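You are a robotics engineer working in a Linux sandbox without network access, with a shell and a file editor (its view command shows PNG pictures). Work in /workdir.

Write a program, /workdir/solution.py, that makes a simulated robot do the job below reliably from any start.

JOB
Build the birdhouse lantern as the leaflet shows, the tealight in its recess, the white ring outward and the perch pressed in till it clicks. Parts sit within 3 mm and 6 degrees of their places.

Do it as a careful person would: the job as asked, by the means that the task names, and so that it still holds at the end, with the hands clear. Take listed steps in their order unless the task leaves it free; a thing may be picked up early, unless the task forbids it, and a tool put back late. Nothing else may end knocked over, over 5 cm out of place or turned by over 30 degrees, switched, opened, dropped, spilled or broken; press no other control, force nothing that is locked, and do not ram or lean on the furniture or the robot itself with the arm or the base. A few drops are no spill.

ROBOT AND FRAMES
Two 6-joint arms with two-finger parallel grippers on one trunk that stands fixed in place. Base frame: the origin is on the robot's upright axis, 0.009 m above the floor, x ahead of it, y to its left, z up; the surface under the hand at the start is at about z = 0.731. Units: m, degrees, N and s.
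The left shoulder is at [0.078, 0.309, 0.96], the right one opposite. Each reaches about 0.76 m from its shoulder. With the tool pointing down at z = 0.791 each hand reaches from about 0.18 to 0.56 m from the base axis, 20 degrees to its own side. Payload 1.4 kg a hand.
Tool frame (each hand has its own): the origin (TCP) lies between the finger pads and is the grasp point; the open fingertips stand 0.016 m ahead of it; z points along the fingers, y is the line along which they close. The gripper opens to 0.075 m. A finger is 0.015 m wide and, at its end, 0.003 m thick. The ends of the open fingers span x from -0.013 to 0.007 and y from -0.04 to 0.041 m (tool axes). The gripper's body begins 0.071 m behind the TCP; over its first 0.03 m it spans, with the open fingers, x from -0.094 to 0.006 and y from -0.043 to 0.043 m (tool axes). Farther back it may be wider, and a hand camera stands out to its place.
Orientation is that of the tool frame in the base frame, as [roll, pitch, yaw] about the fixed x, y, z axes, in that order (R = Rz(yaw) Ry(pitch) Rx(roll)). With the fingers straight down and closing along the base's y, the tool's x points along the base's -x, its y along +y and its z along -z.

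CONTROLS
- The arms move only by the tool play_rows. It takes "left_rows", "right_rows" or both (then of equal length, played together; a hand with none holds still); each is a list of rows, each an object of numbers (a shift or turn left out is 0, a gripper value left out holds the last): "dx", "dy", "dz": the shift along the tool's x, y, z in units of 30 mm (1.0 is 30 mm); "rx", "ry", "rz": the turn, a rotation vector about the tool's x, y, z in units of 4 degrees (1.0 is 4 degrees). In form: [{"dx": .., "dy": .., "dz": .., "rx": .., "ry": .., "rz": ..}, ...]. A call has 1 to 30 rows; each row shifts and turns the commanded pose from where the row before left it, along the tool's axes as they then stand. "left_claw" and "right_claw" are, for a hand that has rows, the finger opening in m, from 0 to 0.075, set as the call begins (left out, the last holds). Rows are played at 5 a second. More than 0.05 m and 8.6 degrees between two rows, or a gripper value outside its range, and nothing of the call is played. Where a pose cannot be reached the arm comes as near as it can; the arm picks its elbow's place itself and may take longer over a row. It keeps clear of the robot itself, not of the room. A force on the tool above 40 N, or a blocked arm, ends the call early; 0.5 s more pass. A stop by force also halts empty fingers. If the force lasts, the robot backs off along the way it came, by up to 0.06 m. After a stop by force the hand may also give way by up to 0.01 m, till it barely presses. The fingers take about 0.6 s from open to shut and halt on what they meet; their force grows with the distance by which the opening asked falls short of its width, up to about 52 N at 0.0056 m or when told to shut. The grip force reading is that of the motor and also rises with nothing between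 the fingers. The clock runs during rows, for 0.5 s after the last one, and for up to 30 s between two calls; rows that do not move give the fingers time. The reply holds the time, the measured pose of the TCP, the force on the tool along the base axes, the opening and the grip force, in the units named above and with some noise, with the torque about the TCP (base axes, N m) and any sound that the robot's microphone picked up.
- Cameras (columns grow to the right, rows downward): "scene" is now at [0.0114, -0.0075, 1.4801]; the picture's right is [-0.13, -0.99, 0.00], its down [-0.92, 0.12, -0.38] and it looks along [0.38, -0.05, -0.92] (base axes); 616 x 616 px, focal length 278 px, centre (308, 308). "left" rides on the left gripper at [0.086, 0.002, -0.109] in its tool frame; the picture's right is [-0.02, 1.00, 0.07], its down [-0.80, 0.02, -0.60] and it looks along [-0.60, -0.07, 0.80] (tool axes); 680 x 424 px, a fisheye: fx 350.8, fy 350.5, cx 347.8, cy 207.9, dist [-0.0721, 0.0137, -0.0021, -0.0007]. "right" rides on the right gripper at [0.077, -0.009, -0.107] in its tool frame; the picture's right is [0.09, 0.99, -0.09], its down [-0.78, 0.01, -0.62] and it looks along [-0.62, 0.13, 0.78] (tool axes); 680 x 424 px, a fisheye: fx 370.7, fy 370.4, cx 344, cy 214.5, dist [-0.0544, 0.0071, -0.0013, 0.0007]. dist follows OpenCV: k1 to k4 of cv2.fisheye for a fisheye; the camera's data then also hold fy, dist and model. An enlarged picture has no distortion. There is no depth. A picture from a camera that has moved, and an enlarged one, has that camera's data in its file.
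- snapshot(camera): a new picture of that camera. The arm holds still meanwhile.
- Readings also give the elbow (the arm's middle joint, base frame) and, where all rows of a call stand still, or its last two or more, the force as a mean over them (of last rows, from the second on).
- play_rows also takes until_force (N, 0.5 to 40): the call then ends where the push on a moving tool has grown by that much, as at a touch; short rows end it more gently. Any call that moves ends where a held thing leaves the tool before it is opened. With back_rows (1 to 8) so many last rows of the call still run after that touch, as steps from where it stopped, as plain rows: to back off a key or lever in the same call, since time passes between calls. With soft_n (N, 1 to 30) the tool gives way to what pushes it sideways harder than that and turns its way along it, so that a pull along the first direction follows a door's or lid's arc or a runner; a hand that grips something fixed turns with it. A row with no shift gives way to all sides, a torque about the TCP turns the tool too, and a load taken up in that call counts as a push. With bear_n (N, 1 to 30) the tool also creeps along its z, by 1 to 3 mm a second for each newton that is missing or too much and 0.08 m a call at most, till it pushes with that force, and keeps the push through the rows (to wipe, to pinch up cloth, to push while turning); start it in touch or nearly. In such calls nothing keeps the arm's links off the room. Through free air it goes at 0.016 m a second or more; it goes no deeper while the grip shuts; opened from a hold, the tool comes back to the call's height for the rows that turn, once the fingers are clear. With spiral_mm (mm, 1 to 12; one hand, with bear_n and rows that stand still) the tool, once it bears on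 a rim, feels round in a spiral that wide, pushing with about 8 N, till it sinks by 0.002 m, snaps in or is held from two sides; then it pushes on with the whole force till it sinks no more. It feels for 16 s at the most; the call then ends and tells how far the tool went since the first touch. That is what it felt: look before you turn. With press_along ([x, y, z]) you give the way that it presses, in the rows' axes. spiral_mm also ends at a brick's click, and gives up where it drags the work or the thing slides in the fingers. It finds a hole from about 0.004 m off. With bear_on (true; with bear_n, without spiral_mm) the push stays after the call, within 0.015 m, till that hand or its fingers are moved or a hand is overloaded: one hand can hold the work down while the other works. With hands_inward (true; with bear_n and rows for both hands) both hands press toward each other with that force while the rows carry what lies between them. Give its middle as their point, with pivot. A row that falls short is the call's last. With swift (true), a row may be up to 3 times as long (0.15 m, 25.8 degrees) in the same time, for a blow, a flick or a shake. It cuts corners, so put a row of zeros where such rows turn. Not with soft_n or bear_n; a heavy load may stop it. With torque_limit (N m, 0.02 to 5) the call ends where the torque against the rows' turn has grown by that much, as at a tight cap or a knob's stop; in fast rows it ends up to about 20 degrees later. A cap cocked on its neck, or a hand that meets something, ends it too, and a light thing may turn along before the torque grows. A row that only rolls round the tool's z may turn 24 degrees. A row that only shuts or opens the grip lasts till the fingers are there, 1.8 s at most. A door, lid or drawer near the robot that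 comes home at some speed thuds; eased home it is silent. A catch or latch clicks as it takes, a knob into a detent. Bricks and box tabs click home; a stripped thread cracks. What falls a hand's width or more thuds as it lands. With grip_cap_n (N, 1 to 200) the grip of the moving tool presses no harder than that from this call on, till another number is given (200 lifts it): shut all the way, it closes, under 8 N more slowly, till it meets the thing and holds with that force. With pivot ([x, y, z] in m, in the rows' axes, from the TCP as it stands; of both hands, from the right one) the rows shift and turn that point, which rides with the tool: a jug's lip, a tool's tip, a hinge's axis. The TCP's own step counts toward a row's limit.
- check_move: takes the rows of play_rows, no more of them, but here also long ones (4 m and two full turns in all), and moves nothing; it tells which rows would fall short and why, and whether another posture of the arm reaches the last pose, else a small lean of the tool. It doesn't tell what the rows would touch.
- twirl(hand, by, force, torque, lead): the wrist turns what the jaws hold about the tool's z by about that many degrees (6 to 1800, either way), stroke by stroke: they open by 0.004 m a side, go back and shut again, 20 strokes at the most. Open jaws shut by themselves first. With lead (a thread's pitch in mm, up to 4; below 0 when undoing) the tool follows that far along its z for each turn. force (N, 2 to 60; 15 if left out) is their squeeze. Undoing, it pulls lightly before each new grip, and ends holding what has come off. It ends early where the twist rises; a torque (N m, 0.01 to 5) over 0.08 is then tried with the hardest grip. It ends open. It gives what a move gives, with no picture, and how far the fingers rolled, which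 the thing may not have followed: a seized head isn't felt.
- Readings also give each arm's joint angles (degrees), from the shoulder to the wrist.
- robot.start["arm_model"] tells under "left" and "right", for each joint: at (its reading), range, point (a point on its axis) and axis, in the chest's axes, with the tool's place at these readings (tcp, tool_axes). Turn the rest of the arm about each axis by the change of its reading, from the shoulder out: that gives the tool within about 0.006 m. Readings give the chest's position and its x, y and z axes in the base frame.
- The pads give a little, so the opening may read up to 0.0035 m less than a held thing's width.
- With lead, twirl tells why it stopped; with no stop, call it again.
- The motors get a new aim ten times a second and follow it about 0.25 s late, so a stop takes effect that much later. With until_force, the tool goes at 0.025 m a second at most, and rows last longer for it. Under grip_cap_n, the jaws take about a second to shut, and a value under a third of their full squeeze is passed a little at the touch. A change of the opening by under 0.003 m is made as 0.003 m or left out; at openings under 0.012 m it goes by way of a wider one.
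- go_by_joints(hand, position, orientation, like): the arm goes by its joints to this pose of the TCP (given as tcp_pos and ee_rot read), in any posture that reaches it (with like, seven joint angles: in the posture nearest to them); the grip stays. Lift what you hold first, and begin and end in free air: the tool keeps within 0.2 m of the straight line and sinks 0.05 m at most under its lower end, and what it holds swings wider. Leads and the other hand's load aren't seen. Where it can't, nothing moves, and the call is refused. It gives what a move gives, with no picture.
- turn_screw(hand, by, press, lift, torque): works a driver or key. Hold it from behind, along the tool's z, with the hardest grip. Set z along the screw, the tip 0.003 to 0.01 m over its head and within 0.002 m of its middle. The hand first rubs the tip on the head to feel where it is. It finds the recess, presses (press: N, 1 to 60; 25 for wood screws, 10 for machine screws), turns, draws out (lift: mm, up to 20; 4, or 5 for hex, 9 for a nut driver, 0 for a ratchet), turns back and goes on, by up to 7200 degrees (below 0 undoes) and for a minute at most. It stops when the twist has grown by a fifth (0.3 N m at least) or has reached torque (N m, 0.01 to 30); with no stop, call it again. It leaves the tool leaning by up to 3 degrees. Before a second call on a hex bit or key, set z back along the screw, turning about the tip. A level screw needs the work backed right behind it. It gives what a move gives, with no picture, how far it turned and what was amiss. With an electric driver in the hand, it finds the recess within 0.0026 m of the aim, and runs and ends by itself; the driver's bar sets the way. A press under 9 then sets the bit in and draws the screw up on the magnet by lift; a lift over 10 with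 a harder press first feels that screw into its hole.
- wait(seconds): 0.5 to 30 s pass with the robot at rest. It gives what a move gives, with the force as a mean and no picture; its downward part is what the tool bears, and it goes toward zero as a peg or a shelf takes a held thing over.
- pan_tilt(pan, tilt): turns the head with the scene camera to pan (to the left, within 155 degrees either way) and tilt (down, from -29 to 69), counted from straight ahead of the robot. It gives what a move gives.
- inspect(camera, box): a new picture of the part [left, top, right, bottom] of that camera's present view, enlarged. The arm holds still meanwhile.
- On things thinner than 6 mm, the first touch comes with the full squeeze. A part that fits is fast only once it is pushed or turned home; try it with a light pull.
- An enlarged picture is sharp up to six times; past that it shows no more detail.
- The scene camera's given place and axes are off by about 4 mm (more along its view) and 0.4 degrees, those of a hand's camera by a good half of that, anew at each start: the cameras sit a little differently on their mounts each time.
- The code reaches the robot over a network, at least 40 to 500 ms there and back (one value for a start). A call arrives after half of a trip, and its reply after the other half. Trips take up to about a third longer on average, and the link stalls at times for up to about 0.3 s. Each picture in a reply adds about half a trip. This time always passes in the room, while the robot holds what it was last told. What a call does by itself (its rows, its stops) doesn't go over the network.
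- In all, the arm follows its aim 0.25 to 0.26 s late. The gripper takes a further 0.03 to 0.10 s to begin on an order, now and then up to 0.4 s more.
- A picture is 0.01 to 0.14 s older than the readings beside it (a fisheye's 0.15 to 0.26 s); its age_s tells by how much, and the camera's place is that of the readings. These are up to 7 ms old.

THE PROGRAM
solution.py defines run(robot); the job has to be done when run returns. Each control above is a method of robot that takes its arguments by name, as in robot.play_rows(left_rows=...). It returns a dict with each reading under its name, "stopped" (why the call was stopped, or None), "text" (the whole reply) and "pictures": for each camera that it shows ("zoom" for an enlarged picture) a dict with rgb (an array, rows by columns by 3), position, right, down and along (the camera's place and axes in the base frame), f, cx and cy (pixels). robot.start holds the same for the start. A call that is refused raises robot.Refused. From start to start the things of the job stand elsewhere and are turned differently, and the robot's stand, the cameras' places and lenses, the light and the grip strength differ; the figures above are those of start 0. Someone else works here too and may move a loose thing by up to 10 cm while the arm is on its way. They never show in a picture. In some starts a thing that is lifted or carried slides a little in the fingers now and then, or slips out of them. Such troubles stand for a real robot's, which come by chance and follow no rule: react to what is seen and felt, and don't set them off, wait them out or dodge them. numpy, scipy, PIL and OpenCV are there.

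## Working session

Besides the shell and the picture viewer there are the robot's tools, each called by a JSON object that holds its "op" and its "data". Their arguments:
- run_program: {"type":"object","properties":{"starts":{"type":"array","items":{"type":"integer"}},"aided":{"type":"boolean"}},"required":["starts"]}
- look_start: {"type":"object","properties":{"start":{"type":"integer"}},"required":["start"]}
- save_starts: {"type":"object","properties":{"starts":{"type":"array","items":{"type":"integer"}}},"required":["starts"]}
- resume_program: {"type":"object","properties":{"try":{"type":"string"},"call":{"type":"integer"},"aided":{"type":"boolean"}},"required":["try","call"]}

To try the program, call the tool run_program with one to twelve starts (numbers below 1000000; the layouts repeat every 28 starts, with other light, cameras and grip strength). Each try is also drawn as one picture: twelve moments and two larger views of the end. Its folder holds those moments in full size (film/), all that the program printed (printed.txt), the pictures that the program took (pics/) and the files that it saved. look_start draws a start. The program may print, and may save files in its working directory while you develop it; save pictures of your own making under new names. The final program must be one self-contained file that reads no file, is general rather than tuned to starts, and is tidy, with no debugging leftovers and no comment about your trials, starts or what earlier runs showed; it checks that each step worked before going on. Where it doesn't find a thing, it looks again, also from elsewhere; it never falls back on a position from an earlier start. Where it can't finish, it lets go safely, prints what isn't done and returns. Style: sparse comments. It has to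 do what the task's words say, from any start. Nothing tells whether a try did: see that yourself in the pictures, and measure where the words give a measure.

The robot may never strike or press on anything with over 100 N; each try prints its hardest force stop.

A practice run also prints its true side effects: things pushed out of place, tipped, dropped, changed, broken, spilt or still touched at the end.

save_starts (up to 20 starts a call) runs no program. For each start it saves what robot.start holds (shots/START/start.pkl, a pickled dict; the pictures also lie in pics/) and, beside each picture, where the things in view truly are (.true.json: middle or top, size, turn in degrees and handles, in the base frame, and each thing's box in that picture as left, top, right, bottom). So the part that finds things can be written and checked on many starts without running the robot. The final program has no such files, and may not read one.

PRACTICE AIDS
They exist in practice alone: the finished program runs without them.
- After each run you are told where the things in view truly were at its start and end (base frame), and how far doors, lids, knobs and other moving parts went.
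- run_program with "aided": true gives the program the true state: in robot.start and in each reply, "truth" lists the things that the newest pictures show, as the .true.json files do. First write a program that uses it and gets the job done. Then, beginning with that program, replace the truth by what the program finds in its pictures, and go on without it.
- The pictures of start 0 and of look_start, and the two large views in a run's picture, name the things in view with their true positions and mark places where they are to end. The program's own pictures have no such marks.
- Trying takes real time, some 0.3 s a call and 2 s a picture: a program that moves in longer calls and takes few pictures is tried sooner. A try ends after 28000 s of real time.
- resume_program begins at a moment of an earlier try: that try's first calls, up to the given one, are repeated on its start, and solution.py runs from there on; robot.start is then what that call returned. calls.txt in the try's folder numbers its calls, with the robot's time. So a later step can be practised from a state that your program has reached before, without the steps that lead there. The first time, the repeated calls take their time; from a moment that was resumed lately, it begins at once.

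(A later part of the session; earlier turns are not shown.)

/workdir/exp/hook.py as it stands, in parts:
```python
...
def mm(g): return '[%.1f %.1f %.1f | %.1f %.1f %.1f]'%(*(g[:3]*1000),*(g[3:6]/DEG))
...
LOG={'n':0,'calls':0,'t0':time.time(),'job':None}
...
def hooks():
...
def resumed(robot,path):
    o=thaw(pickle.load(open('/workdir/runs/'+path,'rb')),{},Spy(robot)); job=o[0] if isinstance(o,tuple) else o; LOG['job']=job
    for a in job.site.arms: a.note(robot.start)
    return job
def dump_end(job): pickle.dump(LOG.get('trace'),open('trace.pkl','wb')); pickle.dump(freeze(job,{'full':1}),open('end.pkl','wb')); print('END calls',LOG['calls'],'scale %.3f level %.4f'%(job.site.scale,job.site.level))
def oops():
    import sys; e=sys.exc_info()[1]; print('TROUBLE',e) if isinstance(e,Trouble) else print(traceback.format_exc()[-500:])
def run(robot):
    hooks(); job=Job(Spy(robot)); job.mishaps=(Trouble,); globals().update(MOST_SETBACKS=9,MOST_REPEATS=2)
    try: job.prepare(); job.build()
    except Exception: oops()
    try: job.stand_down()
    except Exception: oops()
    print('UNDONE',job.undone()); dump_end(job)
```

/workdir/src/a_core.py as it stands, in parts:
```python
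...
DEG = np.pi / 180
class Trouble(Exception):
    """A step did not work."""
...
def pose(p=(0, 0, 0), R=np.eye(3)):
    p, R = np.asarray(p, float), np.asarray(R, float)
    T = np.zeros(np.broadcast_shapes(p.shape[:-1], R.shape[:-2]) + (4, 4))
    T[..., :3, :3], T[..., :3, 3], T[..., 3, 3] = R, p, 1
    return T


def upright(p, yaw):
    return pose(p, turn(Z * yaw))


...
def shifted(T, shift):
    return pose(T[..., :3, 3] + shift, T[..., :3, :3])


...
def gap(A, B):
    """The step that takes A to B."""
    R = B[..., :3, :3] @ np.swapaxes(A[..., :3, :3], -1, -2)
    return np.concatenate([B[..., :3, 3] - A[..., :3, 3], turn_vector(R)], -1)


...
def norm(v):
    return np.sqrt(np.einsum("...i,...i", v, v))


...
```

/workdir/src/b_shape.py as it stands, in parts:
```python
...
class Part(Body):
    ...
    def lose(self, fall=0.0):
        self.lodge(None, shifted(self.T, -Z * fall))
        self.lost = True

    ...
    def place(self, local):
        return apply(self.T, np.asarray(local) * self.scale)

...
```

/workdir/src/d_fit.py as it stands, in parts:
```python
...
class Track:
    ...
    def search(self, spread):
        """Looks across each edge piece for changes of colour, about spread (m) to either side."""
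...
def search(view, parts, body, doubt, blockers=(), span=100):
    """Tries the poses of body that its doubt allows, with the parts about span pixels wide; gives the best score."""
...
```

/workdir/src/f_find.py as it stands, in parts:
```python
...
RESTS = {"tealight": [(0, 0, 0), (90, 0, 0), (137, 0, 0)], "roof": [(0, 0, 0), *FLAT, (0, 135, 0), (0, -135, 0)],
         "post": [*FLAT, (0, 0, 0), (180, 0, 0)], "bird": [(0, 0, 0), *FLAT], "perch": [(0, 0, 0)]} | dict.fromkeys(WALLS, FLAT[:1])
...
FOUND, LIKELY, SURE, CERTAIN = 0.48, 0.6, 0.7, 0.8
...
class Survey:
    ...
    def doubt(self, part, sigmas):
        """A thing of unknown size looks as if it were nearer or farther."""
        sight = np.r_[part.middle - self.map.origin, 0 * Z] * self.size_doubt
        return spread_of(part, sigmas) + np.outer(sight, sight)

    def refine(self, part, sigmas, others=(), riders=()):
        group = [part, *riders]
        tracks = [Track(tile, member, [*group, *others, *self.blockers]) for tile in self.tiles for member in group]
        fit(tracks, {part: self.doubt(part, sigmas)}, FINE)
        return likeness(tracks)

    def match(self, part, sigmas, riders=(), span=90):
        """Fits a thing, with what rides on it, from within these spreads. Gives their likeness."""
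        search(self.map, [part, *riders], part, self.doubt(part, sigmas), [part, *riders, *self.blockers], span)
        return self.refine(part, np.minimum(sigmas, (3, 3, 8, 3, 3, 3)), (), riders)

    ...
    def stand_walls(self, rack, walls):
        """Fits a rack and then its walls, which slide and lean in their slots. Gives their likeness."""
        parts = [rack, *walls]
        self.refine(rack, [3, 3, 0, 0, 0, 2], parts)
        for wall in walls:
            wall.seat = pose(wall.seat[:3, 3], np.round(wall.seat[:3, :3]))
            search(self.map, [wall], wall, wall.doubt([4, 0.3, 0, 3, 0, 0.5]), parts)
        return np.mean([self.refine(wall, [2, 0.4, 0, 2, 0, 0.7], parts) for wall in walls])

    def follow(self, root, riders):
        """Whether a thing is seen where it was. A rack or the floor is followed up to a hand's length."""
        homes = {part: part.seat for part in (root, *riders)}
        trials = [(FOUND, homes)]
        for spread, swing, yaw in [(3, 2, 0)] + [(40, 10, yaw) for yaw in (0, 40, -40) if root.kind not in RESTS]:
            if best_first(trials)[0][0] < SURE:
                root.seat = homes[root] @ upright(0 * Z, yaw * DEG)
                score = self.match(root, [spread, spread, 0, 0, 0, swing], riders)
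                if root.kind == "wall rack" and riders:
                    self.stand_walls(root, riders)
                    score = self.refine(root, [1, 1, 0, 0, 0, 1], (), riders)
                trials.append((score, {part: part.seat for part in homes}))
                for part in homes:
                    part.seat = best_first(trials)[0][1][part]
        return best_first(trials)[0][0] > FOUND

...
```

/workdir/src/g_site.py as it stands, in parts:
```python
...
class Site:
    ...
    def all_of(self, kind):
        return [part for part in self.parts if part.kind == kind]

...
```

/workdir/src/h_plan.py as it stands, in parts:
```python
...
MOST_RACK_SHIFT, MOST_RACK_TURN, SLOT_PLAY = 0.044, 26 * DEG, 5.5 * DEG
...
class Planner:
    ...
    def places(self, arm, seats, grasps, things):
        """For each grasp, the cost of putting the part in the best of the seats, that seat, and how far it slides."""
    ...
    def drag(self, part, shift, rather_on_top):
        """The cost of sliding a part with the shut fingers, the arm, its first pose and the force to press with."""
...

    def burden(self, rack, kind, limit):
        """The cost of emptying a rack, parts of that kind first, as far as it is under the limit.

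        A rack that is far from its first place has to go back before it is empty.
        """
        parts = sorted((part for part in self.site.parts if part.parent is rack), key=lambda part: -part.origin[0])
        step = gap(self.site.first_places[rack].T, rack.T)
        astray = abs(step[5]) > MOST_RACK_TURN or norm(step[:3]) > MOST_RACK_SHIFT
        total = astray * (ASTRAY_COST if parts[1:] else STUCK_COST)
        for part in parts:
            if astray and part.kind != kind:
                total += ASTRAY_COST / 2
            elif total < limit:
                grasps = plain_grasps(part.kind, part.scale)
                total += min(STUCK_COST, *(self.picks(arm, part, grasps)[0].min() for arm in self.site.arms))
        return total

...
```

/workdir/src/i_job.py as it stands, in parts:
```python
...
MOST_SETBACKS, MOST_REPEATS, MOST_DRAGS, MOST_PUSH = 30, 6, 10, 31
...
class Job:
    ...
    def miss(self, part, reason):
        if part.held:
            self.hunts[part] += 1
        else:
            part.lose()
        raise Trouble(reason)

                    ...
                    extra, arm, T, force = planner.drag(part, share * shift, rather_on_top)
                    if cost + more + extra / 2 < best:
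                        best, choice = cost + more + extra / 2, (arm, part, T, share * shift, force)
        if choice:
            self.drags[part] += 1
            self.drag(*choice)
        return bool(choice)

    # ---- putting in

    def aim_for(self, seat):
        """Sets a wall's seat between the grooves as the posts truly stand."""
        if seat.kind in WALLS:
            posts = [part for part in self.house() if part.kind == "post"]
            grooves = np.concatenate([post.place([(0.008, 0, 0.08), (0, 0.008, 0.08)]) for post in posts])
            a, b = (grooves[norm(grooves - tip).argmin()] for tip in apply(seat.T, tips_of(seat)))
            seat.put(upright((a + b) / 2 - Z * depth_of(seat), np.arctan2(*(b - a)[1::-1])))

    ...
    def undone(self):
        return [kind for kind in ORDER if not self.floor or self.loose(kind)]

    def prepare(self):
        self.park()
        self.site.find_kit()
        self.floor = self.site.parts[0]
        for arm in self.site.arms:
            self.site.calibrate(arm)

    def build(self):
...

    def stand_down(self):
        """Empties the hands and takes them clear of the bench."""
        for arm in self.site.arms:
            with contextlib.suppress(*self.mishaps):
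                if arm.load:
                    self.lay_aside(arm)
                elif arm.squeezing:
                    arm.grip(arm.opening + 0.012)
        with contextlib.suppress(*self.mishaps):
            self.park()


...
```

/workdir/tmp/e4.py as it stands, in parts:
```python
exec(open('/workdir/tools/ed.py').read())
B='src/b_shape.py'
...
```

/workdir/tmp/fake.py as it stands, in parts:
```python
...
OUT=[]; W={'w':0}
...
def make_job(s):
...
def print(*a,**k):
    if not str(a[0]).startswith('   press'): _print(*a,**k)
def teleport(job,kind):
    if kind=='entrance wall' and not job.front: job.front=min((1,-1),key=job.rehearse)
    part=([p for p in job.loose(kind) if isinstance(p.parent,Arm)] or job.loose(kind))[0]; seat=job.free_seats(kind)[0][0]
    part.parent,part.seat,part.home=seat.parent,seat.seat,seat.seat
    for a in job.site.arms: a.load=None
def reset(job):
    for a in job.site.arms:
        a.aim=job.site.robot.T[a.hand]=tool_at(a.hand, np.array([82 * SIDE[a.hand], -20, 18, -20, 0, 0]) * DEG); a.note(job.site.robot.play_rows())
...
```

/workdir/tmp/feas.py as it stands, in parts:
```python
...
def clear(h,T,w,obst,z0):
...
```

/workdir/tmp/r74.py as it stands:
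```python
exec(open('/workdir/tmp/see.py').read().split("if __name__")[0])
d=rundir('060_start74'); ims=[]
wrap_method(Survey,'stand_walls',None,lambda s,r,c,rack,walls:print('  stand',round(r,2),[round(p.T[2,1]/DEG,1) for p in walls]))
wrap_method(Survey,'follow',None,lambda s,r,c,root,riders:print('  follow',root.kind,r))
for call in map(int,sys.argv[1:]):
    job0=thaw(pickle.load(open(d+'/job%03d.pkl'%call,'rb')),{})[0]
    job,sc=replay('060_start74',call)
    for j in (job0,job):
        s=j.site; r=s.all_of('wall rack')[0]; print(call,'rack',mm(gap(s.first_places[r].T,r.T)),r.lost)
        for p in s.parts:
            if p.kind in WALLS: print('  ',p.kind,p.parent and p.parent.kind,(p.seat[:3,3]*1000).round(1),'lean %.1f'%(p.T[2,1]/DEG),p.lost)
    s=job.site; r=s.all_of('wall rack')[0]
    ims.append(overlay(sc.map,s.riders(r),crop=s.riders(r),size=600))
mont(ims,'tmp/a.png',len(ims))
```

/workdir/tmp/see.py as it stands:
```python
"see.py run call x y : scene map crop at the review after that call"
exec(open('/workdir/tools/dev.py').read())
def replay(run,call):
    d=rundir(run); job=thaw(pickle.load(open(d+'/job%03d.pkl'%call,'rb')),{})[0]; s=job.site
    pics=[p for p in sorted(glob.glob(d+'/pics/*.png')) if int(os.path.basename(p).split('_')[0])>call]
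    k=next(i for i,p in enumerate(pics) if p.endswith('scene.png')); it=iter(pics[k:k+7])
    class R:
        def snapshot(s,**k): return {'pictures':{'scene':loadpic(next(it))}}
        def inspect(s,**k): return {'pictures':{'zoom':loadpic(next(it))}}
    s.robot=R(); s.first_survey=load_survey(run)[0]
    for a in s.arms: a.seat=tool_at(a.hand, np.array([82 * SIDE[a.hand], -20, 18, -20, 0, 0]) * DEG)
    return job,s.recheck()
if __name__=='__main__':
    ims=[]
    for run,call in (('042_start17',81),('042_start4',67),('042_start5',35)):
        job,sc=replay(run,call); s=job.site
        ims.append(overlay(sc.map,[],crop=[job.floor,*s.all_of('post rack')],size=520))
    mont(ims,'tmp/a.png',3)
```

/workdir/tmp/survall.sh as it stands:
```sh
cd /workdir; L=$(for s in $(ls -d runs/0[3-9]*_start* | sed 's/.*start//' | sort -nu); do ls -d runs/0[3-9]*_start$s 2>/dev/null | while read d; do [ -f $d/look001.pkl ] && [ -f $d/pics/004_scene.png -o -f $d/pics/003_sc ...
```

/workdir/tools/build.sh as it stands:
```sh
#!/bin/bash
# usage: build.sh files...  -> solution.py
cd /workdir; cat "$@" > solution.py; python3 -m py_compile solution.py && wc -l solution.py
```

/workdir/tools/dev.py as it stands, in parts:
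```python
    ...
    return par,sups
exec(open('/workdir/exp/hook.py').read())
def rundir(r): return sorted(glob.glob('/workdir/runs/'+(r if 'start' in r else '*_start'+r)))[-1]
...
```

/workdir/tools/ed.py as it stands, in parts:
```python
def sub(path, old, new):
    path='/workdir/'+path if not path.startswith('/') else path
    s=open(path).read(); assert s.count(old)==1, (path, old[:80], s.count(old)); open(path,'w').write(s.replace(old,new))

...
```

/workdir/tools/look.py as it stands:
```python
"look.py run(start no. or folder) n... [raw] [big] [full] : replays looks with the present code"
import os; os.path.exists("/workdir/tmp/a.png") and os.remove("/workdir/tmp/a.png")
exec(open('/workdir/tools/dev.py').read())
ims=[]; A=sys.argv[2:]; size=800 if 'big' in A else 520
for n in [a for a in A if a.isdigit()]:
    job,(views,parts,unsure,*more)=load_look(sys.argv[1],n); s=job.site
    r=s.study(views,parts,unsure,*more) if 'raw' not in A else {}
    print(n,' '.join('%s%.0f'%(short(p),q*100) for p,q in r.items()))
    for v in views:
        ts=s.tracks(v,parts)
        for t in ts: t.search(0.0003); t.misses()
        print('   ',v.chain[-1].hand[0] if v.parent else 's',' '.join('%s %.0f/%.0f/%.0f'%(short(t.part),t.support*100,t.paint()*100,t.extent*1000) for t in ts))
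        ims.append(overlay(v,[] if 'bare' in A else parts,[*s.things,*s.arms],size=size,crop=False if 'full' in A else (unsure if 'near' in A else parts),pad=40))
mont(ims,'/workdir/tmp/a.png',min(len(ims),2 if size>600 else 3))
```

```bash
cd /workdir && cat tools/ed.py && python3 - <<'E'
exec(open('tools/ed.py').read())
sub(F,'''        parts = [rack, *walls]
        self.refine(rack, [3, 3, 0, 0, 0, 2], parts)
        for wall in walls:
            wall.seat = pose(wall.seat[:3, 3], np.round(wall.seat[:3, :3]))
            search(self.map, [wall], wall, wall.doubt([4, 0.3, 0, 3, 0, 0.5]), parts)
''','''        parts = [rack, *walls]
        search(self.map, [rack], rack, rack.doubt([3, 3, 0, 0, 0, 1.5]), [*parts, *self.blockers], 250)
        self.refine(rack, [2, 2, 0, 0, 0, 1], parts)
        for wall in walls:
            search(self.map, [wall], wall, wall.doubt([4, 0.3, 0, 4, 0, 0.5]), parts)
''')
sub(F,'''                root.seat = homes[root] @ upright(0 * Z, yaw * DEG)
                score = self.match(root, [spread, spread, 0, 0, 0, swing], riders)
                if root.kind == "wall rack" and riders:
                    self.stand_walls(root, riders)
''','''                root.seat = homes[root] @ upright(0 * Z, yaw * DEG)
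                for wall in walls:
                    wall.seat = pose(wall.lodged[:3, 3], np.round(wall.seat[:3, :3]))
                score = self.match(root, [spread, spread, 0, 0, 0, swing], riders)
                if walls:
                    self.stand_walls(root, walls)
''')
sub(F,'''        trials = [(FOUND, homes)]
''','''        trials, walls = [(FOUND, homes)], riders * (root.kind == "wall rack")
''')
E
time python3 tmp/r74.py 264 293 322 390 405
```

```text
def sub(path, old, new):
    path='/workdir/'+path if not path.startswith('/') else path
    s=open(path).read(); assert s.count(old)==1, (path, old[:80], s.count(old)); open(path,'w').write(s.replace(old,new))

def cut(path,a,b,new):
    s=open('/workdir/'+path).read(); assert s.count(a)==1,(a,s.count(a)); i=s.index(a); j=s.index(b,i); open('/workdir/'+path,'w').write(s[:i]+new+s[j:])
J='src/i_job.py'; P='src/h_plan.py'; S='src/g_site.py'; F='src/f_find.py'; R='src/e_robot.py'
  follow floor True
  stand 0.86 [np.float64(-5.8), np.float64(6.0), np.float64(-5.3), np.float64(6.1)]
  follow wall rack True
  follow post rack True
  follow roof True
  follow bird True
  follow perch True
264 rack [-34.3 -0.5 0.0 | -0.0 -0.0 -21.1] False
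   gable wall wall rack [-57.5  34.4   5.2] lean 3.4 False
   entrance wall wall rack [57.7 33.7  5.2] lean 2.8 False
   low wall wall rack [-58.1 -33.    5. ] lean 1.6 False
   low wall wall rack [ 57.6 -33.6   5. ] lean 1.8 False
264 rack [-29.3 -3.4 0.0 | -0.0 -0.0 -22.0] False
   gable wall wall rack [-59.2  33.7   5.3] lean -5.8 False
   entrance wall wall rack [58.4 34.2  5.2] lean 6.0 False
   low wall wall rack [-56.3 -33.8   5.1] lean -5.3 False
   low wall wall rack [ 59.  -33.4   5.1] lean 6.1 False
  follow floor True
  stand 0.86 [np.float64(-6.1), np.float64(5.9), np.float64(-5.3), np.float64(6.0)]
  follow wall rack True
  follow post rack True
  follow roof True
  follow bird True
  follow perch True
293 rack [-33.7 -0.5 0.0 | 0.0 -0.0 -21.5] False
   gable wall wall rack [-58.5  32.8   5.1] lean -6.0 False
   entrance wall wall rack [57.  33.1  5.2] lean 3.6 False
   low wall wall rack [-58. -33.   5.] lean 1.2 False
   low wall wall rack [ 56.4 -33.9   5. ] lean 2.6 False
293 rack [-29.3 -3.4 0.0 | 0.0 -0.0 -22.0] False
   gable wall wall rack [-58.8  33.    5. ] lean -6.1 False
   entrance wall wall rack [58.4 34.1  5.3] lean 5.9 False
   low wall wall rack [-56.3 -33.8   5.1] lean -5.3 False
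   low wall wall rack [ 59.1 -33.5   5.1] lean 6.0 False
  follow floor True
  stand 0.23 [np.float64(9.2), np.float64(6.6), np.float64(9.6), np.float64(6.9)]
  stand 0.87 [np.float64(-6.2), np.float64(6.0), np.float64(-5.3), np.float64(6.2)]
  follow wall rack True
  follow post rack True
  follow roof True
  follow bird True
  follow perch True
322 rack [-18.2 -32.8 0.0 | 0.0 -0.0 -9.9] False
   gable wall wall rack [-58.1  32.5   4.9] lean -6.1 False
   entrance wall wall rack [57.9 33.9  5.2] lean 6.0 False
   low wall wall rack [-58.1 -33.    5. ] lean 0.9 False
   low wall wall rack [ 57.5 -33.4   5. ] lean 5.8 False
322 rack [-29.6 -3.8 0.0 | -0.0 -0.0 -22.0] False
   gable wall wall rack [-58.7  32.8   4.8] lean -6.2 False
   entrance wall wall rack [58.4 34.3  5.3] lean 6.0 False
   low wall wall rack [-56.3 -33.8   5.1] lean -5.3 False
   low wall wall rack [ 59.1 -33.2   5.1] lean 6.2 False
  follow floor True
  stand 0.82 [np.float64(5.7), np.float64(-5.9), np.float64(-5.3)]
  follow wall rack True
  follow post rack True
  follow roof True
  follow bird True
  follow perch True
390 rack [-25.9 -28.3 0.0 | 0.0 -0.0 -4.5] False
   gable wall wall rack [-58.7  32.6   4.8] lean -6.0 False
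   entrance wall wall rack [57.8 34.1  5.2] lean 6.5 False
   low wall floor [51.3  1.2 16.3] lean 0.8 False
   low wall wall rack [ 58.2 -33.3   5. ] lean 6.5 False
390 rack [-22.6 -30.4 0.0 | 0.0 -0.0 -5.8] False
   gable wall wall rack [-58.8  33.    4.9] lean 5.7 False
   entrance wall wall rack [55.7 33.4  5.3] lean -5.9 False
   low wall floor [51.3  1.2 16.3] lean 0.8 False
   low wall wall rack [ 58.3 -33.9   5.1] lean -5.3 False
  follow floor True
  stand 0.79 [np.float64(-5.9), np.float64(-5.3)]
  follow wall rack True
  follow post rack True
  follow roof True
  follow bird True
  follow perch True
405 rack [-24.9 -29.0 0.0 | 0.0 -0.0 -4.3] False
   gable wall None [607.8  31.  742.2] lean -0.6 True
   entrance wall wall rack [57.2 33.7  5.2] lean 6.7 False
   low wall floor [51.2  1.2 16.3] lean 0.8 False
   low wall wall rack [ 58.4 -33.4   5. ] lean 7.0 False
405 rack [-22.6 -30.3 0.0 | 0.0 -0.0 -5.7] False
   gable wall None [607.8  31.  742.2] lean -0.6 True
   entrance wall wall rack [55.8 33.   5.3] lean -5.9 False
   low wall floor [51.2  1.2 16.3] lean 0.8 False
   low wall wall rack [ 58.1 -34.    5.1] lean -5.3 False
real	0m9.126s
user	0m8.831s
sys	0m0.490s
```

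```bash
cd /workdir && python3 tools/look.py 060_start73 106 107 && cp tmp/a.png tmp/b.png && time bash tmp/survall.sh | cut -c1-170
```

```text
106 bir*46
    r bir* 79/27/68
107 bir*38
    l bir* 38/52/217
    r bir* 77/13/125
0 1.000 fl98 ga51/22 wa91 po74 ro76/27 bi90/00 pe92/40 te79/38 3 20s
1 1.000 fl97 ga51/25 wa87 po71 ro86/27 bi66 pe89/38 te76/30 3 18s
2 0.984 fl99 ga54/25 wa81 po92 ro85/27 bi96/00 pe92/44 te81/40 3 17s
3 0.997 fl98 ga48/25 wa78 po94 ro83/26 bi73/22 pe91/33 te89/28 2 19s
4 0.981 fl99 ga45/23 wa76 po83 ro93/25 bi92/18 pe91/50 te82/36 3 19s
5 0.991 fl99 ga58/21 wa84 po81 ro96/28 bi92 pe93/31 te84/58 3 17s
6 0.998 fl97 ga44/26 wa90 po86 ro89/29 bi93/20 pe87/34 te81/35 2 18s
7 0.993 fl99 ga49/37 wa92 po83 ro95/35 bi68/00 pe88/50 te79/28 3 17s
8 0.998 fl98 ga58/30 wa87 po79 ro92/28 bi85 pe90/40 te82/36 3 17s
9 0.977 fl99 ga47/25 wa87 po77 ro78/24 bi77/00 pe94/37 te85/49 3 17s
10 0.993 fl99 ga45/30 wa87 po67 ro94/27 bi88/17 pe96/42 te76/29 3 31s
11 0.977 fl99 ga46/20 wa93 po82 ro89/27 bi72/35 pe95/28 te85/39 3 16s
12 1.000 fl98 ga46/21 wa77 po86 ro93/27 bi78/00 pe89/36 te81/38 3 17s
13 0.987 fl99 ga56/23 wa88 po93 ro84/28 bi88 pe92/49 te84/33 2 31s
14 0.986 fl98 ga58/22 wa89 po72 ro70/21 bi77/35 pe90/38 te84/35 3 19s
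15 0.992 fl98 ga45/29 wa76 po86 ro93/27 bi64 pe90/51 te83/34 2 18s
16 0.992 fl98 ga60/23 wa82 po89 ro93/33 bi79/00 pe95/40 te84/35 2 20s
17 0.991 fl97 ga58/19 wa83 po81 ro95/09 bi89/07 pe91/25 te78/19 2 15s
18 0.992 fl98 ga51/22 wa81 po64 ro87/21 bi74/17 pe87/32 te80/34 3 17s
20 0.987 fl97 ga53/22 wa84 po82 ro81/27 bi67/16 pe89/31 te86/29 3 15s
21 0.995 fl97 ga47/22 wa94 po76 ro88/22 bi77/15 pe91/55 te84/25 3 17s
22 0.986 fl98 ga41/18 wa80 po86 ro93/33 bi75 pe92/40 te76/26 2 32s
23 0.993 fl99 ga46/21 wa86 po87 ro94/31 bi75 pe91/31 te78/33 3 36s
24 0.990 fl98 ga56/31 wa86 po84 ro85/26 bi73/19 pe89/69 te82/29 3 17s
25 0.991 fl98 ga48/23 wa92 po86 ro88/39 bi78/30 pe93/41 te79/47 1 17s
27 0.998 fl98 ga52/25 wa87 po82 ro93/21 bi91 pe90/44 te74/29 3 18s
35 0.997 fl98 ga52/24 wa92 po78 ro91/30 bi71/14 pe88/38 te76/27 3 35s
36 0.993 fl99 ga44/23 wa87 po82 ro91/24 bi81/00 pe92/57 te85/36 2 18s
39 0.992 fl98 ga56/22 wa92 po80 ro95/35 bi69/29 pe94/42 te76/21 3 35s
40 0.992 fl99 ga50/22 wa83 po86 ro96/31 bi73/23 pe94/37 te83/40 3 17s
41 0.994 fl98 ga67/23 wa84 po89 ro90/34 bi81 pe91/50 te80/30 2 15s
42 0.996 fl98 ga52/32 wa92 po75 ro89/26 bi74 pe90/49 te85/37 3 18s
54 0.998 fl98 ga53/21 wa86 po84 ro94/21 bi97/00 pe88/48 te80/40 3 16s
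58 0.992 fl99 ga57/33 wa82 po94 ro87/29 bi91 pe92/37 te82/36 3 32s
60 0.990 fl98 ga45/23 wa80 po84 ro93/25 bi90/21 pe95/56 te75/44 3 30s
61 0.995 fl97 ga65/24 wa88 po76 ro80/24 bi79 pe89/29 te75/22 3 18s
62 0.994 fl98 ga64/32 wa94 po86 ro95/29 bi96/19 pe90/36 te81/46 2 18s
63 0.996 fl99 ga52/23 wa92 po84 ro94/30 bi66/00 pe94/51 te84/28 3 16s
66 0.993 fl99 ga37/28 wa92 po71 ro93/32 bi98 pe96/38 te84/37 3 18s
69 0.993 fl99 ga63/20 wa87 po92 ro93/27 bi89 pe93/57 te81/49 2 18s
71 0.994 fl98 ga46/19 wa79 po83 ro86/24 bi70 pe88/32 te82/45 2 17s
73 0.995 fl98 ga56/23 wa84 po82 ro85/33 bi80 pe94/49 te80/30 2 34s
74 0.995 fl98 ga49/20 wa81 po64 ro90/20 bi73 pe88/73 te74/33 3 16s
75 0.993 fl97 ga61/29 wa91 po82 ro92/30 bi84/29 pe90/46 te84/36 3 16s
78 0.982 fl97 ga50/22 wa81 po87 ro92/25 bi75 pe89/45 te77/31 2 16s
81 0.987 fl94 ga54/25 wa90 po89 ro91/42 bi81/29 pe88/37 te80/56 1 17s
82 0.988 fl98 ga53/24 wa85 po86 ro96/29 bi98 pe88/37 te74/30 3 32s
real	8m26.628s
user	15m56.093s
sys	0m2.237s
```

```bash
cd /workdir && sed -n 92,158p src/b_shape.py; cat exp/t2.py; grep -n "RESTS" src/*.py | head; sed -n 1,112p src/h_plan.py
```

```text
        return hidden


class Part(Body):
    """A thing in the room. Its shape has the nominal size, which scale turns into the real one."""

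    def __init__(self, kind, seat, scale=1.0, parent=None):
        super().__init__(seat, parent)
        self.kind, self.shape, self.scale = kind, SHAPES[kind], scale
        self.home, self.lodged, self.haunts, self.signs = None, seat, [], np.zeros(3)
        self.lost = self.askew = False

    @property
    def held(self):
        return isinstance(self.parent, Arm)

    def lodge(self, parent, seat, home=None):
        """Gives the part a new place. The old one is noted as a haunt, where it may turn up again."""
        if self.held:
            self.parent.load = None
        elif not self.lost:
            self.haunts.append(Body(self.seat, self.parent))
        self.parent, self.seat, self.lodged, self.home = parent, seat, seat, home
        self.lost = self.askew = False
        if self.held:
            parent.load = self

    def lose(self, fall=0.0):
        self.lodge(None, shifted(self.T, -Z * fall))
        self.lost = True

    def at(self, T):
        return Part(self.kind, T, self.scale)

    def rescale(self, factor, eye):
        """Changes size and distance together, so that the part looks the same from eye."""
        centre = np.zeros(3) if self.parent else eye
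        self.seat, self.scale = shifted(self.seat, (self.seat[:3, 3] - centre) * (factor - 1)), self.scale * factor
        if self.home is not None:
            self.home = pose(self.home[:3, 3] * factor, self.home[:3, :3])

    def place(self, local):
        return apply(self.T, np.asarray(local) * self.scale)

    def local(self, points):
        T = self.T
        return (points - T[:3, 3]) @ (T[:3, :3] / self.scale)

    def distance(self, points, within=0.09):
        """Distances to the surface, as far as they are within that range."""
        local = self.local(points)
        near = np.all((local > self.shape.low - within) & (local < self.shape.high + within), -1)
        found = np.full(near.shape, within)
        if near.any():
            found[near] = np.minimum(self.shape.distance(local[near]) * self.scale, within)
        return found

    def hides(self, points, eye):
        return self.shape.hides(self.local(points), self.local(eye))

    @property
    def corners(self):
        return self.place(self.shape.corners)

    @property
    def middle(self):
        return self.corners.mean(0)

def run(robot):
    hooks()
    if robot.start['time']>1: job=resumed(robot,'047_start41/job542.pkl'); LOG['calls']=542; kind='perch'
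    else: job=Job(Spy(robot)); job.mishaps=(Trouble,); job.prepare(); kind='tealight'
    (t,)=job.site.all_of(kind)
    pic=lambda s:norm(s.origin-t.origin)<.2 and s.opening<.002 and job.site.picture(s,apply(s.T,grid((-.02,.02),(-.02,.02),[.01])))
    wrap_method(Arm,'play',lambda s,p,*a,**k:len(p)==30 and pic(s),lambda s,r,c,p,*a,**k:len(p)==30 and pic(s))
    for _ in range(6):
        try:
            if job.undone()[0]==kind: job.step(kind)
        except Exception: oops(); job.review()
    job.stand_down(); dump_end(job)
src/f_find.py:10:RESTS = {"tealight": [(0, 0, 0), (90, 0, 0), (137, 0, 0)], "roof": [(0, 0, 0), *FLAT, (0, 135, 0), (0, -135, 0)],
src/f_find.py:92:    R = turn(np.array(RESTS[kind]) * DEG)
src/f_find.py:316:        for spread, swing, yaw in [(3, 2, 0)] + [(40, 10, yaw) for yaw in (0, 40, -40) if root.kind not in RESTS]:
src/g_site.py:210:            elif root.kind in RESTS and survey.openness(root) > 0.5:


# ---------------------------------------------------------------- grasps

def around(a, b, step):
    return [a * np.cos(t) + b * np.sin(t) for t in np.arange(0, 360, step) * DEG]


def mirrored(*holds):
    return [((side * x, side * y, z), *rest) for (x, y, z), *rest in holds for side in ((1, -1) if x or y else (1,))]


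def edgewise(x, width, heights):
    return (X, -X), mirrored(*(((x, 0, z), width, 1, 12) for z in heights))


# closing axes, and for each: the point of contact, the width there, how far the fingertips pass it (mm), and a cost
GABLE_FACES = ((Y, -Y), mirrored(((0, 0, 106), 4, 10, 0), ((0, 0, 12), 4, 10, 0.5), ((16, 0, 98), 4, 9, 0.3),
                                 ((31, 0, 91), 4, 9, 0.8), ((32, 0, 60), 4, 9, 0.5), ((32, 0, 20), 4, 9, 0.7)))
HOLDS = {
    "tealight": [(around(X, Y, 15), [((0, 0, 13), 38, 5, 0), ((0, 0, 15.5), 38, 5, 0.1), ((0, 0, 18), 38, 5, 0.3)])],
    "post": [(around(X, Y, 90), [((0, 0, 70), 20, 10, 0), ((0, 0, 56), 20, 6, 0.2), ((0, 0, 38), 20, 6, 0.5),
                                 ((0, 0, 12), 20, 6, 0.5)])],
    "low wall": [((Y, -Y), mirrored(((0, 0, 70), 4, 9, 0), ((0, 0, 11), 4, 10, 0.5), ((14, 0, 72), 4, 8, 0.3),
                                    ((25, 0, 72), 4, 8, 0.8), ((26, 0, 40), 4, 8, 0.5), ((25, 0, 12), 4, 8, 0.7))),
                 edgewise(25.3, 21.8, (50, 54))],
    "gable wall": [GABLE_FACES, edgewise(29.2, 29.6, (70, 74))],
    "entrance wall": [GABLE_FACES, edgewise(28, 32, (70, 74))],
    "perch": [((Y, -Y), [((-32, 0, 0), 15, 5, 0)])],
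    "roof": [((X, -X), mirrored(((0, 0, 69), 16, 8, 0), ((0, 38, 69), 16, 8, 2.5))),
             *((unit([(0.7 * side, 0, 1), (-0.7 * side, 0, -1)]), [((66 * side, 0, 9.7), 4.6, 8, 7)]) for side in (1, -1))],
    "bird": [((Y, -Y), [((3, 0, 29), 13, 8, 0), ((11, 0, 40), 13, 7, 0.5), ((-19, 0, 29), 13, 7, 0.8)]),
             (unit([(0.4, 0, 1), (-0.4, 0, -1)]), [((-16, 0, 27), 15, 4.5, 3)]),
             (unit([(1, 0, -1.2), (-1, 0, 1.2)]), [((5.4, 0, 27.6), 22, 4.5, 2)]), ((X, -X), [((0, 0, 4), 6, 4.5, 3)])],
}
SPARE, STANDOFF, HOVER, SHOWN, LIFT, MOST_RAISE = 0.016, 0.045, 0.022, 0.1, 0.025, 0.0032
# how deep each part goes into its place (mm), and how far it may slide home by itself (m)
DEPTHS = {"tealight": 5.5, "post": 11, "perch": 7, "roof": 14, "bird": 10.4} | dict.fromkeys(WALLS, 80)
SLIDES = {"tealight": (0.0015, 0.003), "roof": (0.002,), "bird": (0.001,)} | dict.fromkeys(WALLS, (0, 0.01, 0.02, 0.03))


class Grasps:
    """The ways to hold a part: tool poses in its frame, with their points of contact, widths and costs.

    The last one is the present grasp of a part that is held. Those like the flops, which failed, are shunned.
    """

    def __init__(self, part, flops=()):
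        turns, points = zip(*((np.column_stack([np.cross(y, z), y, z]), point) for axes, points in HOLDS[part.kind]
                              for y in axes for z in [np.eye(3)[abs(y).argmin()]] for point in points))
        turns = (np.array(turns)[:, None] @ turn(np.arange(0, 360, 10)[:, None] * DEG * Y)).reshape(-1, 3, 3)
        contacts, widths, reach, costs = (np.repeat(np.array(column, float), 36, 0) for column in zip(*points))
        contacts, widths = contacts * part.scale / 1000, widths * part.scale / 1000
        T = pose(contacts + turns[..., 2] * (reach[:, None] / 1000 - FINGERTIP) + turns[..., 0] * 0.002, turns)
        openings = widths + np.where((part.kind in WALLS) & (widths > 0.01), 0.009, SPARE)
        middles, radii = hand_balls(openings)
        gaps = (part.at(np.eye(4)).distance(apply(T, middles)) - radii).min(1)
        k = np.flatnonzero(gaps > np.where(costs >= 2, 0.001, 0.003))
        k = np.r_[k, k[-1]]
        self.T, self.contacts, self.widths, self.openings, self.costs = T[k], contacts[k], widths[k], openings[k], costs[k]
        if part.held:
            self.T[-1], self.openings[-1] = inverse(part.seat), part.parent.opening + SPARE
            self.contacts[-1] = apply(self.T[-1], Z * 0.008)
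        self.shunned = np.zeros(len(k))
        for flop in flops:
            self.shunned += 1.5 * np.exp(-norm(gap(self.T, flop) / np.repeat([0.012, 25 * DEG], 3)) ** 2)

    def skewed(self, part, k, yaw, lean):
        """Tool poses and openings for grasps that turn the part about their contacts and lean it about its foot."""
        T = skewed(part.T @ pose(R=turn(X * lean)) @ self.T[k], apply(part.T, self.contacts[k]), yaw)
        return T, np.minimum(self.openings[k] + 0.057 * abs(yaw) + 2 * abs(lean) * self.contacts[k, 2], WIDE_OPEN)

    def clashes(self, first, second):
        """The cost of two hands on the part at once, for each pair of these grasps."""
        i, j = np.meshgrid(first, second, indexing="ij")
        across = inverse(self.T[first])[:, None] @ self.T[second]
        cost = np.where((across[..., 2, 2] < 0.3) & (norm(self.contacts[i] - self.contacts[j]) > 0.018), 0.0, np.inf)
        for T, own, other in ((across, i, j), (inverse(across), j, i)):
            k = np.isfinite(cost)
            middles, radii = hand_balls(self.openings[other[k]])
            points, half = apply(T[k], middles), self.openings[own[k], None, None] * Y / 2
            gaps = [part.distance(points - side * half, 0.06) for part, side in zip(hand_parts(0), (1, -1, 0))]
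            cost[k] += shortfall((np.min(gaps, 0) - radii).min(1), 0.004, 0.016)
        return cost

    def chains(self, first, last, changes, limit):
        """Promising sequences of grasps with their costs, given the costs of starting and of ending with each."""
        if not changes:
            return [((first + last).min(), [(first + last).argmin()])]
        if first.min() + last.min() >= limit:
            return []
        a, b = (cheapest(costs, 60 // changes ** 2) for costs in (first, last + self.costs))
        if changes == 1:
            stages, cost = (a, b), first[a, None] + self.clashes(a, b)
        else:
            m = np.arange(0, len(self.T) - 1, 2)
            stages, between = (a, m, b), (self.costs + self.shunned)[m]
            cost = (first[a, None] + self.clashes(a, m) + between)[..., None] + self.clashes(m, b)
        cost = cost + (last + self.costs)[b]
        order = np.argsort(cost, axis=None)[np.arange(1, 30) ** 2 // 3 % cost.size]
        return [(cost.flat[k], [stage[i] for stage, i in zip(stages, np.unravel_index(k, cost.shape))]) for k in order]


@functools.cache
def plain_grasps(kind, scale):
    return Grasps(Part(kind, np.eye(4), scale))


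def cheapest(costs, count):
    return np.argsort(costs)[:min(np.isfinite(costs).sum(), count)]
```

```bash
cd /workdir && python3 - <<'E'
exec(open('tools/ed.py').read())
sub(J,'''            self.hunts[part] += 1
        else:
            part.lose()
''','''            self.hunts[part] += 1
        elif part.kind in RESTS:
            part.lose()
''')
sub(J,'''    # ---- putting in
''','''    def put_back(self, rack):
        """Slides an empty rack toward its first place. Tells whether it did."""
        away = rack.origin - self.site.first_places[rack].origin
        shifts = [shift for shift in self.planner.shifts(rack) if norm(away + shift) < norm(away) - 0.015]
        for shift in sorted(shifts, key=lambda shift: norm(away + shift) + 0.7 * norm(shift))[:8]:
            cost, arm, T, force = self.planner.drag(rack, shift, False)
            if np.isfinite(cost):
                self.drags[rack] += 1
                self.drag(arm, rack, T, shift, force)
                return True
        return False

    # ---- putting in
''')
sub(J,'''    def stand_down(self):
''','''    def tidy(self):
        """Puts back the racks that had to be emptied away from their places."""
        for rack in [thing for thing in self.drags if thing.kind.endswith("rack")]:
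            while self.planner.astray(rack):
                if self.drags[rack] > MOST_DRAGS + 2 or not self.put_back(rack):
                    raise Trouble(f"the {rack.kind} can't be put back")
                self.build()

    def stand_down(self):
''')
sub(J,'''        job.build()
    except''','''        job.build()
        job.tidy()
    except''')
sub(P,'''    def burden(self, rack, kind, limit):''','''    def astray(self, rack):
        step = gap(self.site.first_places[rack].T, rack.T)
        return abs(step[5]) > MOST_RACK_TURN or norm(step[:3]) > MOST_RACK_SHIFT

    def burden(self, rack, kind, limit):''')
sub(P,'''        step = gap(self.site.first_places[rack].T, rack.T)
        astray = abs(step[5]) > MOST_RACK_TURN or norm(step[:3]) > MOST_RACK_SHIFT
        total''','''        astray = self.astray(rack)
        total''')
sub('exp/hook.py','job.prepare(); job.build()','job.prepare(); job.build(); job.tidy()')
E
cat > tmp/back.py <<'E'
exec(open('/workdir/tmp/fake.py').read().split("if __name__")[0])
for s,offs in ((15,[(2,-88,10),(45,-78,10)]),(18,[(-78,45,-21),(-90,0,-10)]),(2,[(-90,0,0)]),(10,[(-78,-45,-21)])):
  for off in offs:
    job=make_job(s); OUT.clear(); reset(job); t=time.time(); job.front=1
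    while job.undone(): teleport(job,job.undone()[0])
    r=job.site.all_of('wall rack')[0]; r.seat=shifted(r.T@upright(0*Z,off[2]*DEG),np.r_[off[:2],0]/1000); job.drags[r]=2
    try: job.tidy()
    except Trouble as e: OUT.append(str(e))
    print(s,off,*OUT,mm(gap(job.site.first_places[r].T,r.T)),'%.0fs'%(time.time()-t))
E
python3 tmp/back.py
```

```text
15 (2, -88, 10) DRAG(wal 15 57 dip44 tilt-39 head-50 at [-32.  -3.  14.]) [17.5 -30.0 0.0 | 0.0 0.0 10.0] 4s
15 (45, -78, 10) DRAG(wal 0 30 dip36 tilt51 head-58 at [-35.  -3.  14.]) DRAG(wal -42 42 dip28 tilt62 head-34 at [ 29. -28.  13.]) [2.6 -5.6 0.0 | 0.0 0.0 10.0] 3s
18 (-78, 45, -21) DRAG(wal 77 -45 dip76 tilt-14 head14 at [-56.  40.  -9.]) [-0.1 -0.0 0.0 | 0.0 0.0 -21.0] 4s
18 (-90, 0, -10) DRAG(wal 90 0 dip56 tilt-34 head-58 at [-83.  -5.  -8.]) [0.0 0.0 0.0 | 0.0 0.0 -10.0] 6s
2 (-90, 0, 0) DRAG(wal 90 0 dip72 tilt-17 head38 at [-62.   7.  -8.]) [0.0 0.0 0.0 | 0.0 0.0 0.0] 6s
10 (-78, -45, -21) DRAG(wal 77 44 dip80 tilt3 head86 at [-86. -42.  -8.]) [-0.1 -0.0 0.0 | 0.0 0.0 -21.0] 5s
```

```bash
cd /workdir && ls runs/060_start71/job*.pkl | tail -3; tail -12 runs/060_start71/calls.txt | cut -c1-120; sed -i 's/self.planner.drag(rack, shift, False)/self.planner.drag(rack, shift, self.drags[rack] < MOST_DRAGS)/' src/i_job.py; cat > exp/t3.py <<'E'

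def run(robot):
    hooks()
    job=resumed(robot,'060_start71/end.pkl'); LOG['calls']=728
    globals().update(MOST_SETBACKS=9,MOST_REPEATS=2)
    try: job.tidy()
    except Exception: oops()
    job.stand_down(); dump_end(job)
E
tools/build.sh src/*.py exp/hook.py exp/t3.py
```

```text
runs/060_start71/job577.pkl
runs/060_start71/job619.pkl
runs/060_start71/job717.pkl
717 1162.4 s inspect
718 1168.9 s play_rows
719 1174.6 s play_rows
720 1175.0 s snapshot
721 1175.6 s inspect
722 1176.1 s inspect
723 1176.7 s inspect
724 1177.2 s inspect
725 1177.8 s inspect
726 1178.3 s inspect
727 1181.4 s play_rows
728 1182.6 s play_rows
2806 solution.py
```

{"op": "resume_program", "data": {"try": "060_start71", "call": 728}}

```text
start 71: the program ran to its end; ended at 1297 s after 55 calls; force stops 0; side effects: none; picture: runs/061_start71/film.png
truly, at the start (base frame, m): birdhouse floor middle [0.501, -0.071, 0.752], turned -117.0 degrees; corner post middle [0.49, -0.222, 0.797], turned 46.0 degrees; corner post middle [0.534, -0.276, 0.797], turned -141.0 degrees; corner post middle [0.441, -0.263, 0.797], turned 39.0 degrees; corner post middle [0.485, -0.317, 0.797], turned 129.0 degrees; entrance wall middle [0.678, 0.018, 0.815], turned -121.0 degrees; low wall middle [0.681, 0.154, 0.792], turned 59.0 degrees; low wall middle [0.622, 0.051, 0.792], turned 59.0 degrees; gable wall middle [0.739, 0.119, 0.815], turned -121.0 degrees; roof middle [0.553, 0.17, 0.784], turned 60.0 degrees; wooden bird middle [0.324, -0.065, 0.77], turned -152.0 degrees; battery tealight middle [0.579, -0.169, 0.763], turned -142.0 degrees; perch middle [0.377, -0.203, 0.751], turned -118.0 degrees; post rack middle [0.447, -0.303, 0.752], turned -141.0 degrees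; bead handle middle [0.369, -0.513, 0.763], turned -27.0 degrees; napkin holder middle [0.156, -0.411, 0.758], turned -129.0 degrees
truly, at the end (base frame, m): birdhouse floor middle [0.48, -0.055, 0.752], turned -103.0 degrees; corner post middle [0.449, 0.007, 0.797], turned 77.0 degrees; corner post middle [0.512, -0.116, 0.797], turned -101.0 degrees; corner post middle [0.536, -0.013, 0.797], turned -14.0 degrees; corner post middle [0.425, -0.097, 0.797], turned 165.0 degrees; entrance wall middle [0.438, -0.044, 0.826], turned -103.0 degrees; low wall middle [0.468, -0.107, 0.803], turned 167.0 degrees; low wall middle [0.492, -0.003, 0.803], turned -12.0 degrees; roof middle [0.482, -0.055, 0.875], turned 77.0 degrees; wooden bird middle [0.483, -0.049, 0.929], turned -103.0 degrees; battery tealight middle [0.479, -0.055, 0.775], turned -72.0 degrees; perch middle [0.419, -0.04, 0.803], turned -103.0 degrees; napkin holder middle [0.156, -0.411, 0.758], turned -129.0 degrees; bead handle middle [0.27, -0.578, 0.763], turned -25.0 degrees; bead handle middle [0.369, -0.513, 0.763], turned -27.0 degrees; leaflet middle [0.297, -0.816, 0.884], turned -120.0 degrees
```

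```bash
cd /workdir; cut -c1-200 runs/061_start71/log.txt
```

```text
DRAG c728 wall rack left [16. 58.] 8N
  grip c730 0.0 mm 40.1 N
 L1 c734 sl walR82 walR[-0.1 -0.2 -0.2 | -0.0 -0.0 -0.4]
 L2 c739 sl walR81 walR[0.1 -2.7 -0.3 | 0.0 0.0 0.1]
dragged [2.0 0.8 -0.5 | -0.0 -0.0 0.6]
DRAG c754 wall rack left [16. 58.] 8N
  grip c756 0.0 mm 40.2 N
 L3 c760 sl walR88 l[-0.3 1.0 1.2 | 0.8 0.2 0.3] walR[-1.0 0.0 0.4 | -0.0 -0.0 0.2]
 L4 c764 sl walR82 walR[-0.1 -0.4 0.2 | -0.0 -0.0 -0.3]
dragged [5.5 47.9 0.6 | -0.0 -0.0 3.8]
END calls 783 scale 1.049 level 0.7470
```

View /workdir/runs/061_start71/film.png

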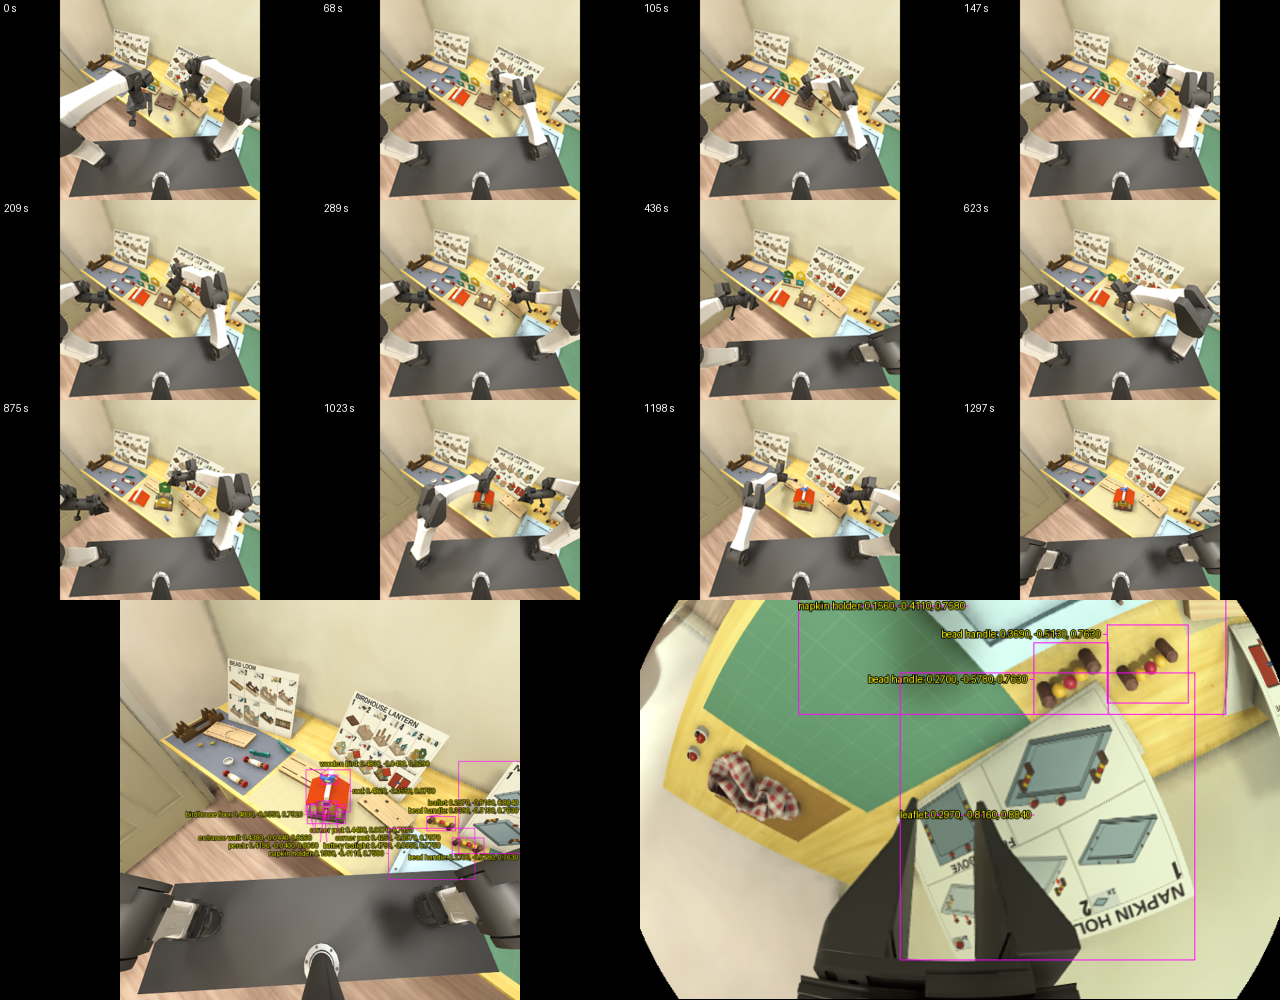

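```bash
cd /workdir && cp -r src old/src_v9 && tools/build.sh src/*.py exp/hook.py; cat tools/sum.sh; df -h /workdir | tail -1
```

```text
2798 solution.py
#!/bin/bash
# sum.sh <start|folder>... : only plans, setbacks, stops
for s in "$@"; do d=$(ls -d /workdir/runs/*_start$s /workdir/runs/$s 2>/dev/null | tail -1); echo "== $(basename $d)"
python3 - $d/log.txt <<'PY'
import sys,re
out=[];L=0;reach=0
for l in open(sys.argv[1]):
    l=l.rstrip()
    if m:=re.match(r' L(\d+)',l): L=int(m[1])
    elif m:=re.match(r'PLAN c(\d+) t\d+ cpu\d+ (...).*? ([\d.]+) (l|r)\w+ (\[\[.*\]\]) pitch (\S+) (\S+) skew (\S+) slide (\S+)',l):
        out.append('|L%d %s%s %s%s%s'%(L+1,m[2],m[3],m[4],'>'*m[5].count('], ['),(' sk'+m[8] if m[8]!='0/0' else '')+'_'*('RELAY' in l)))
    elif 'out of reach :' in l:
        j=re.search(r'joint (\d)',l); t='J'+(j[1] if j else '?')
        if out[-1]!=t: out.append(t)
    elif l.startswith('  !'):
        l=re.sub(r'stops so far: \d+, the hardest at \d+ N','',l); t=re.sub(r'stopped in row \d+ \(\w+ hand\): the force on the tool changed by.*got','',l).strip()
        if len(t)>7: out.append(t[:90])
    elif l.startswith(('   miss','   press','  grip','  view','front')): pass
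    else: out.append(('@L%d '%L if l.startswith(('Setback','TROUBLE')) else '')+l.strip()[:110])
print(' '.join(out))
PY
done
/dev/vda        252G   15G   67G  18% /
```

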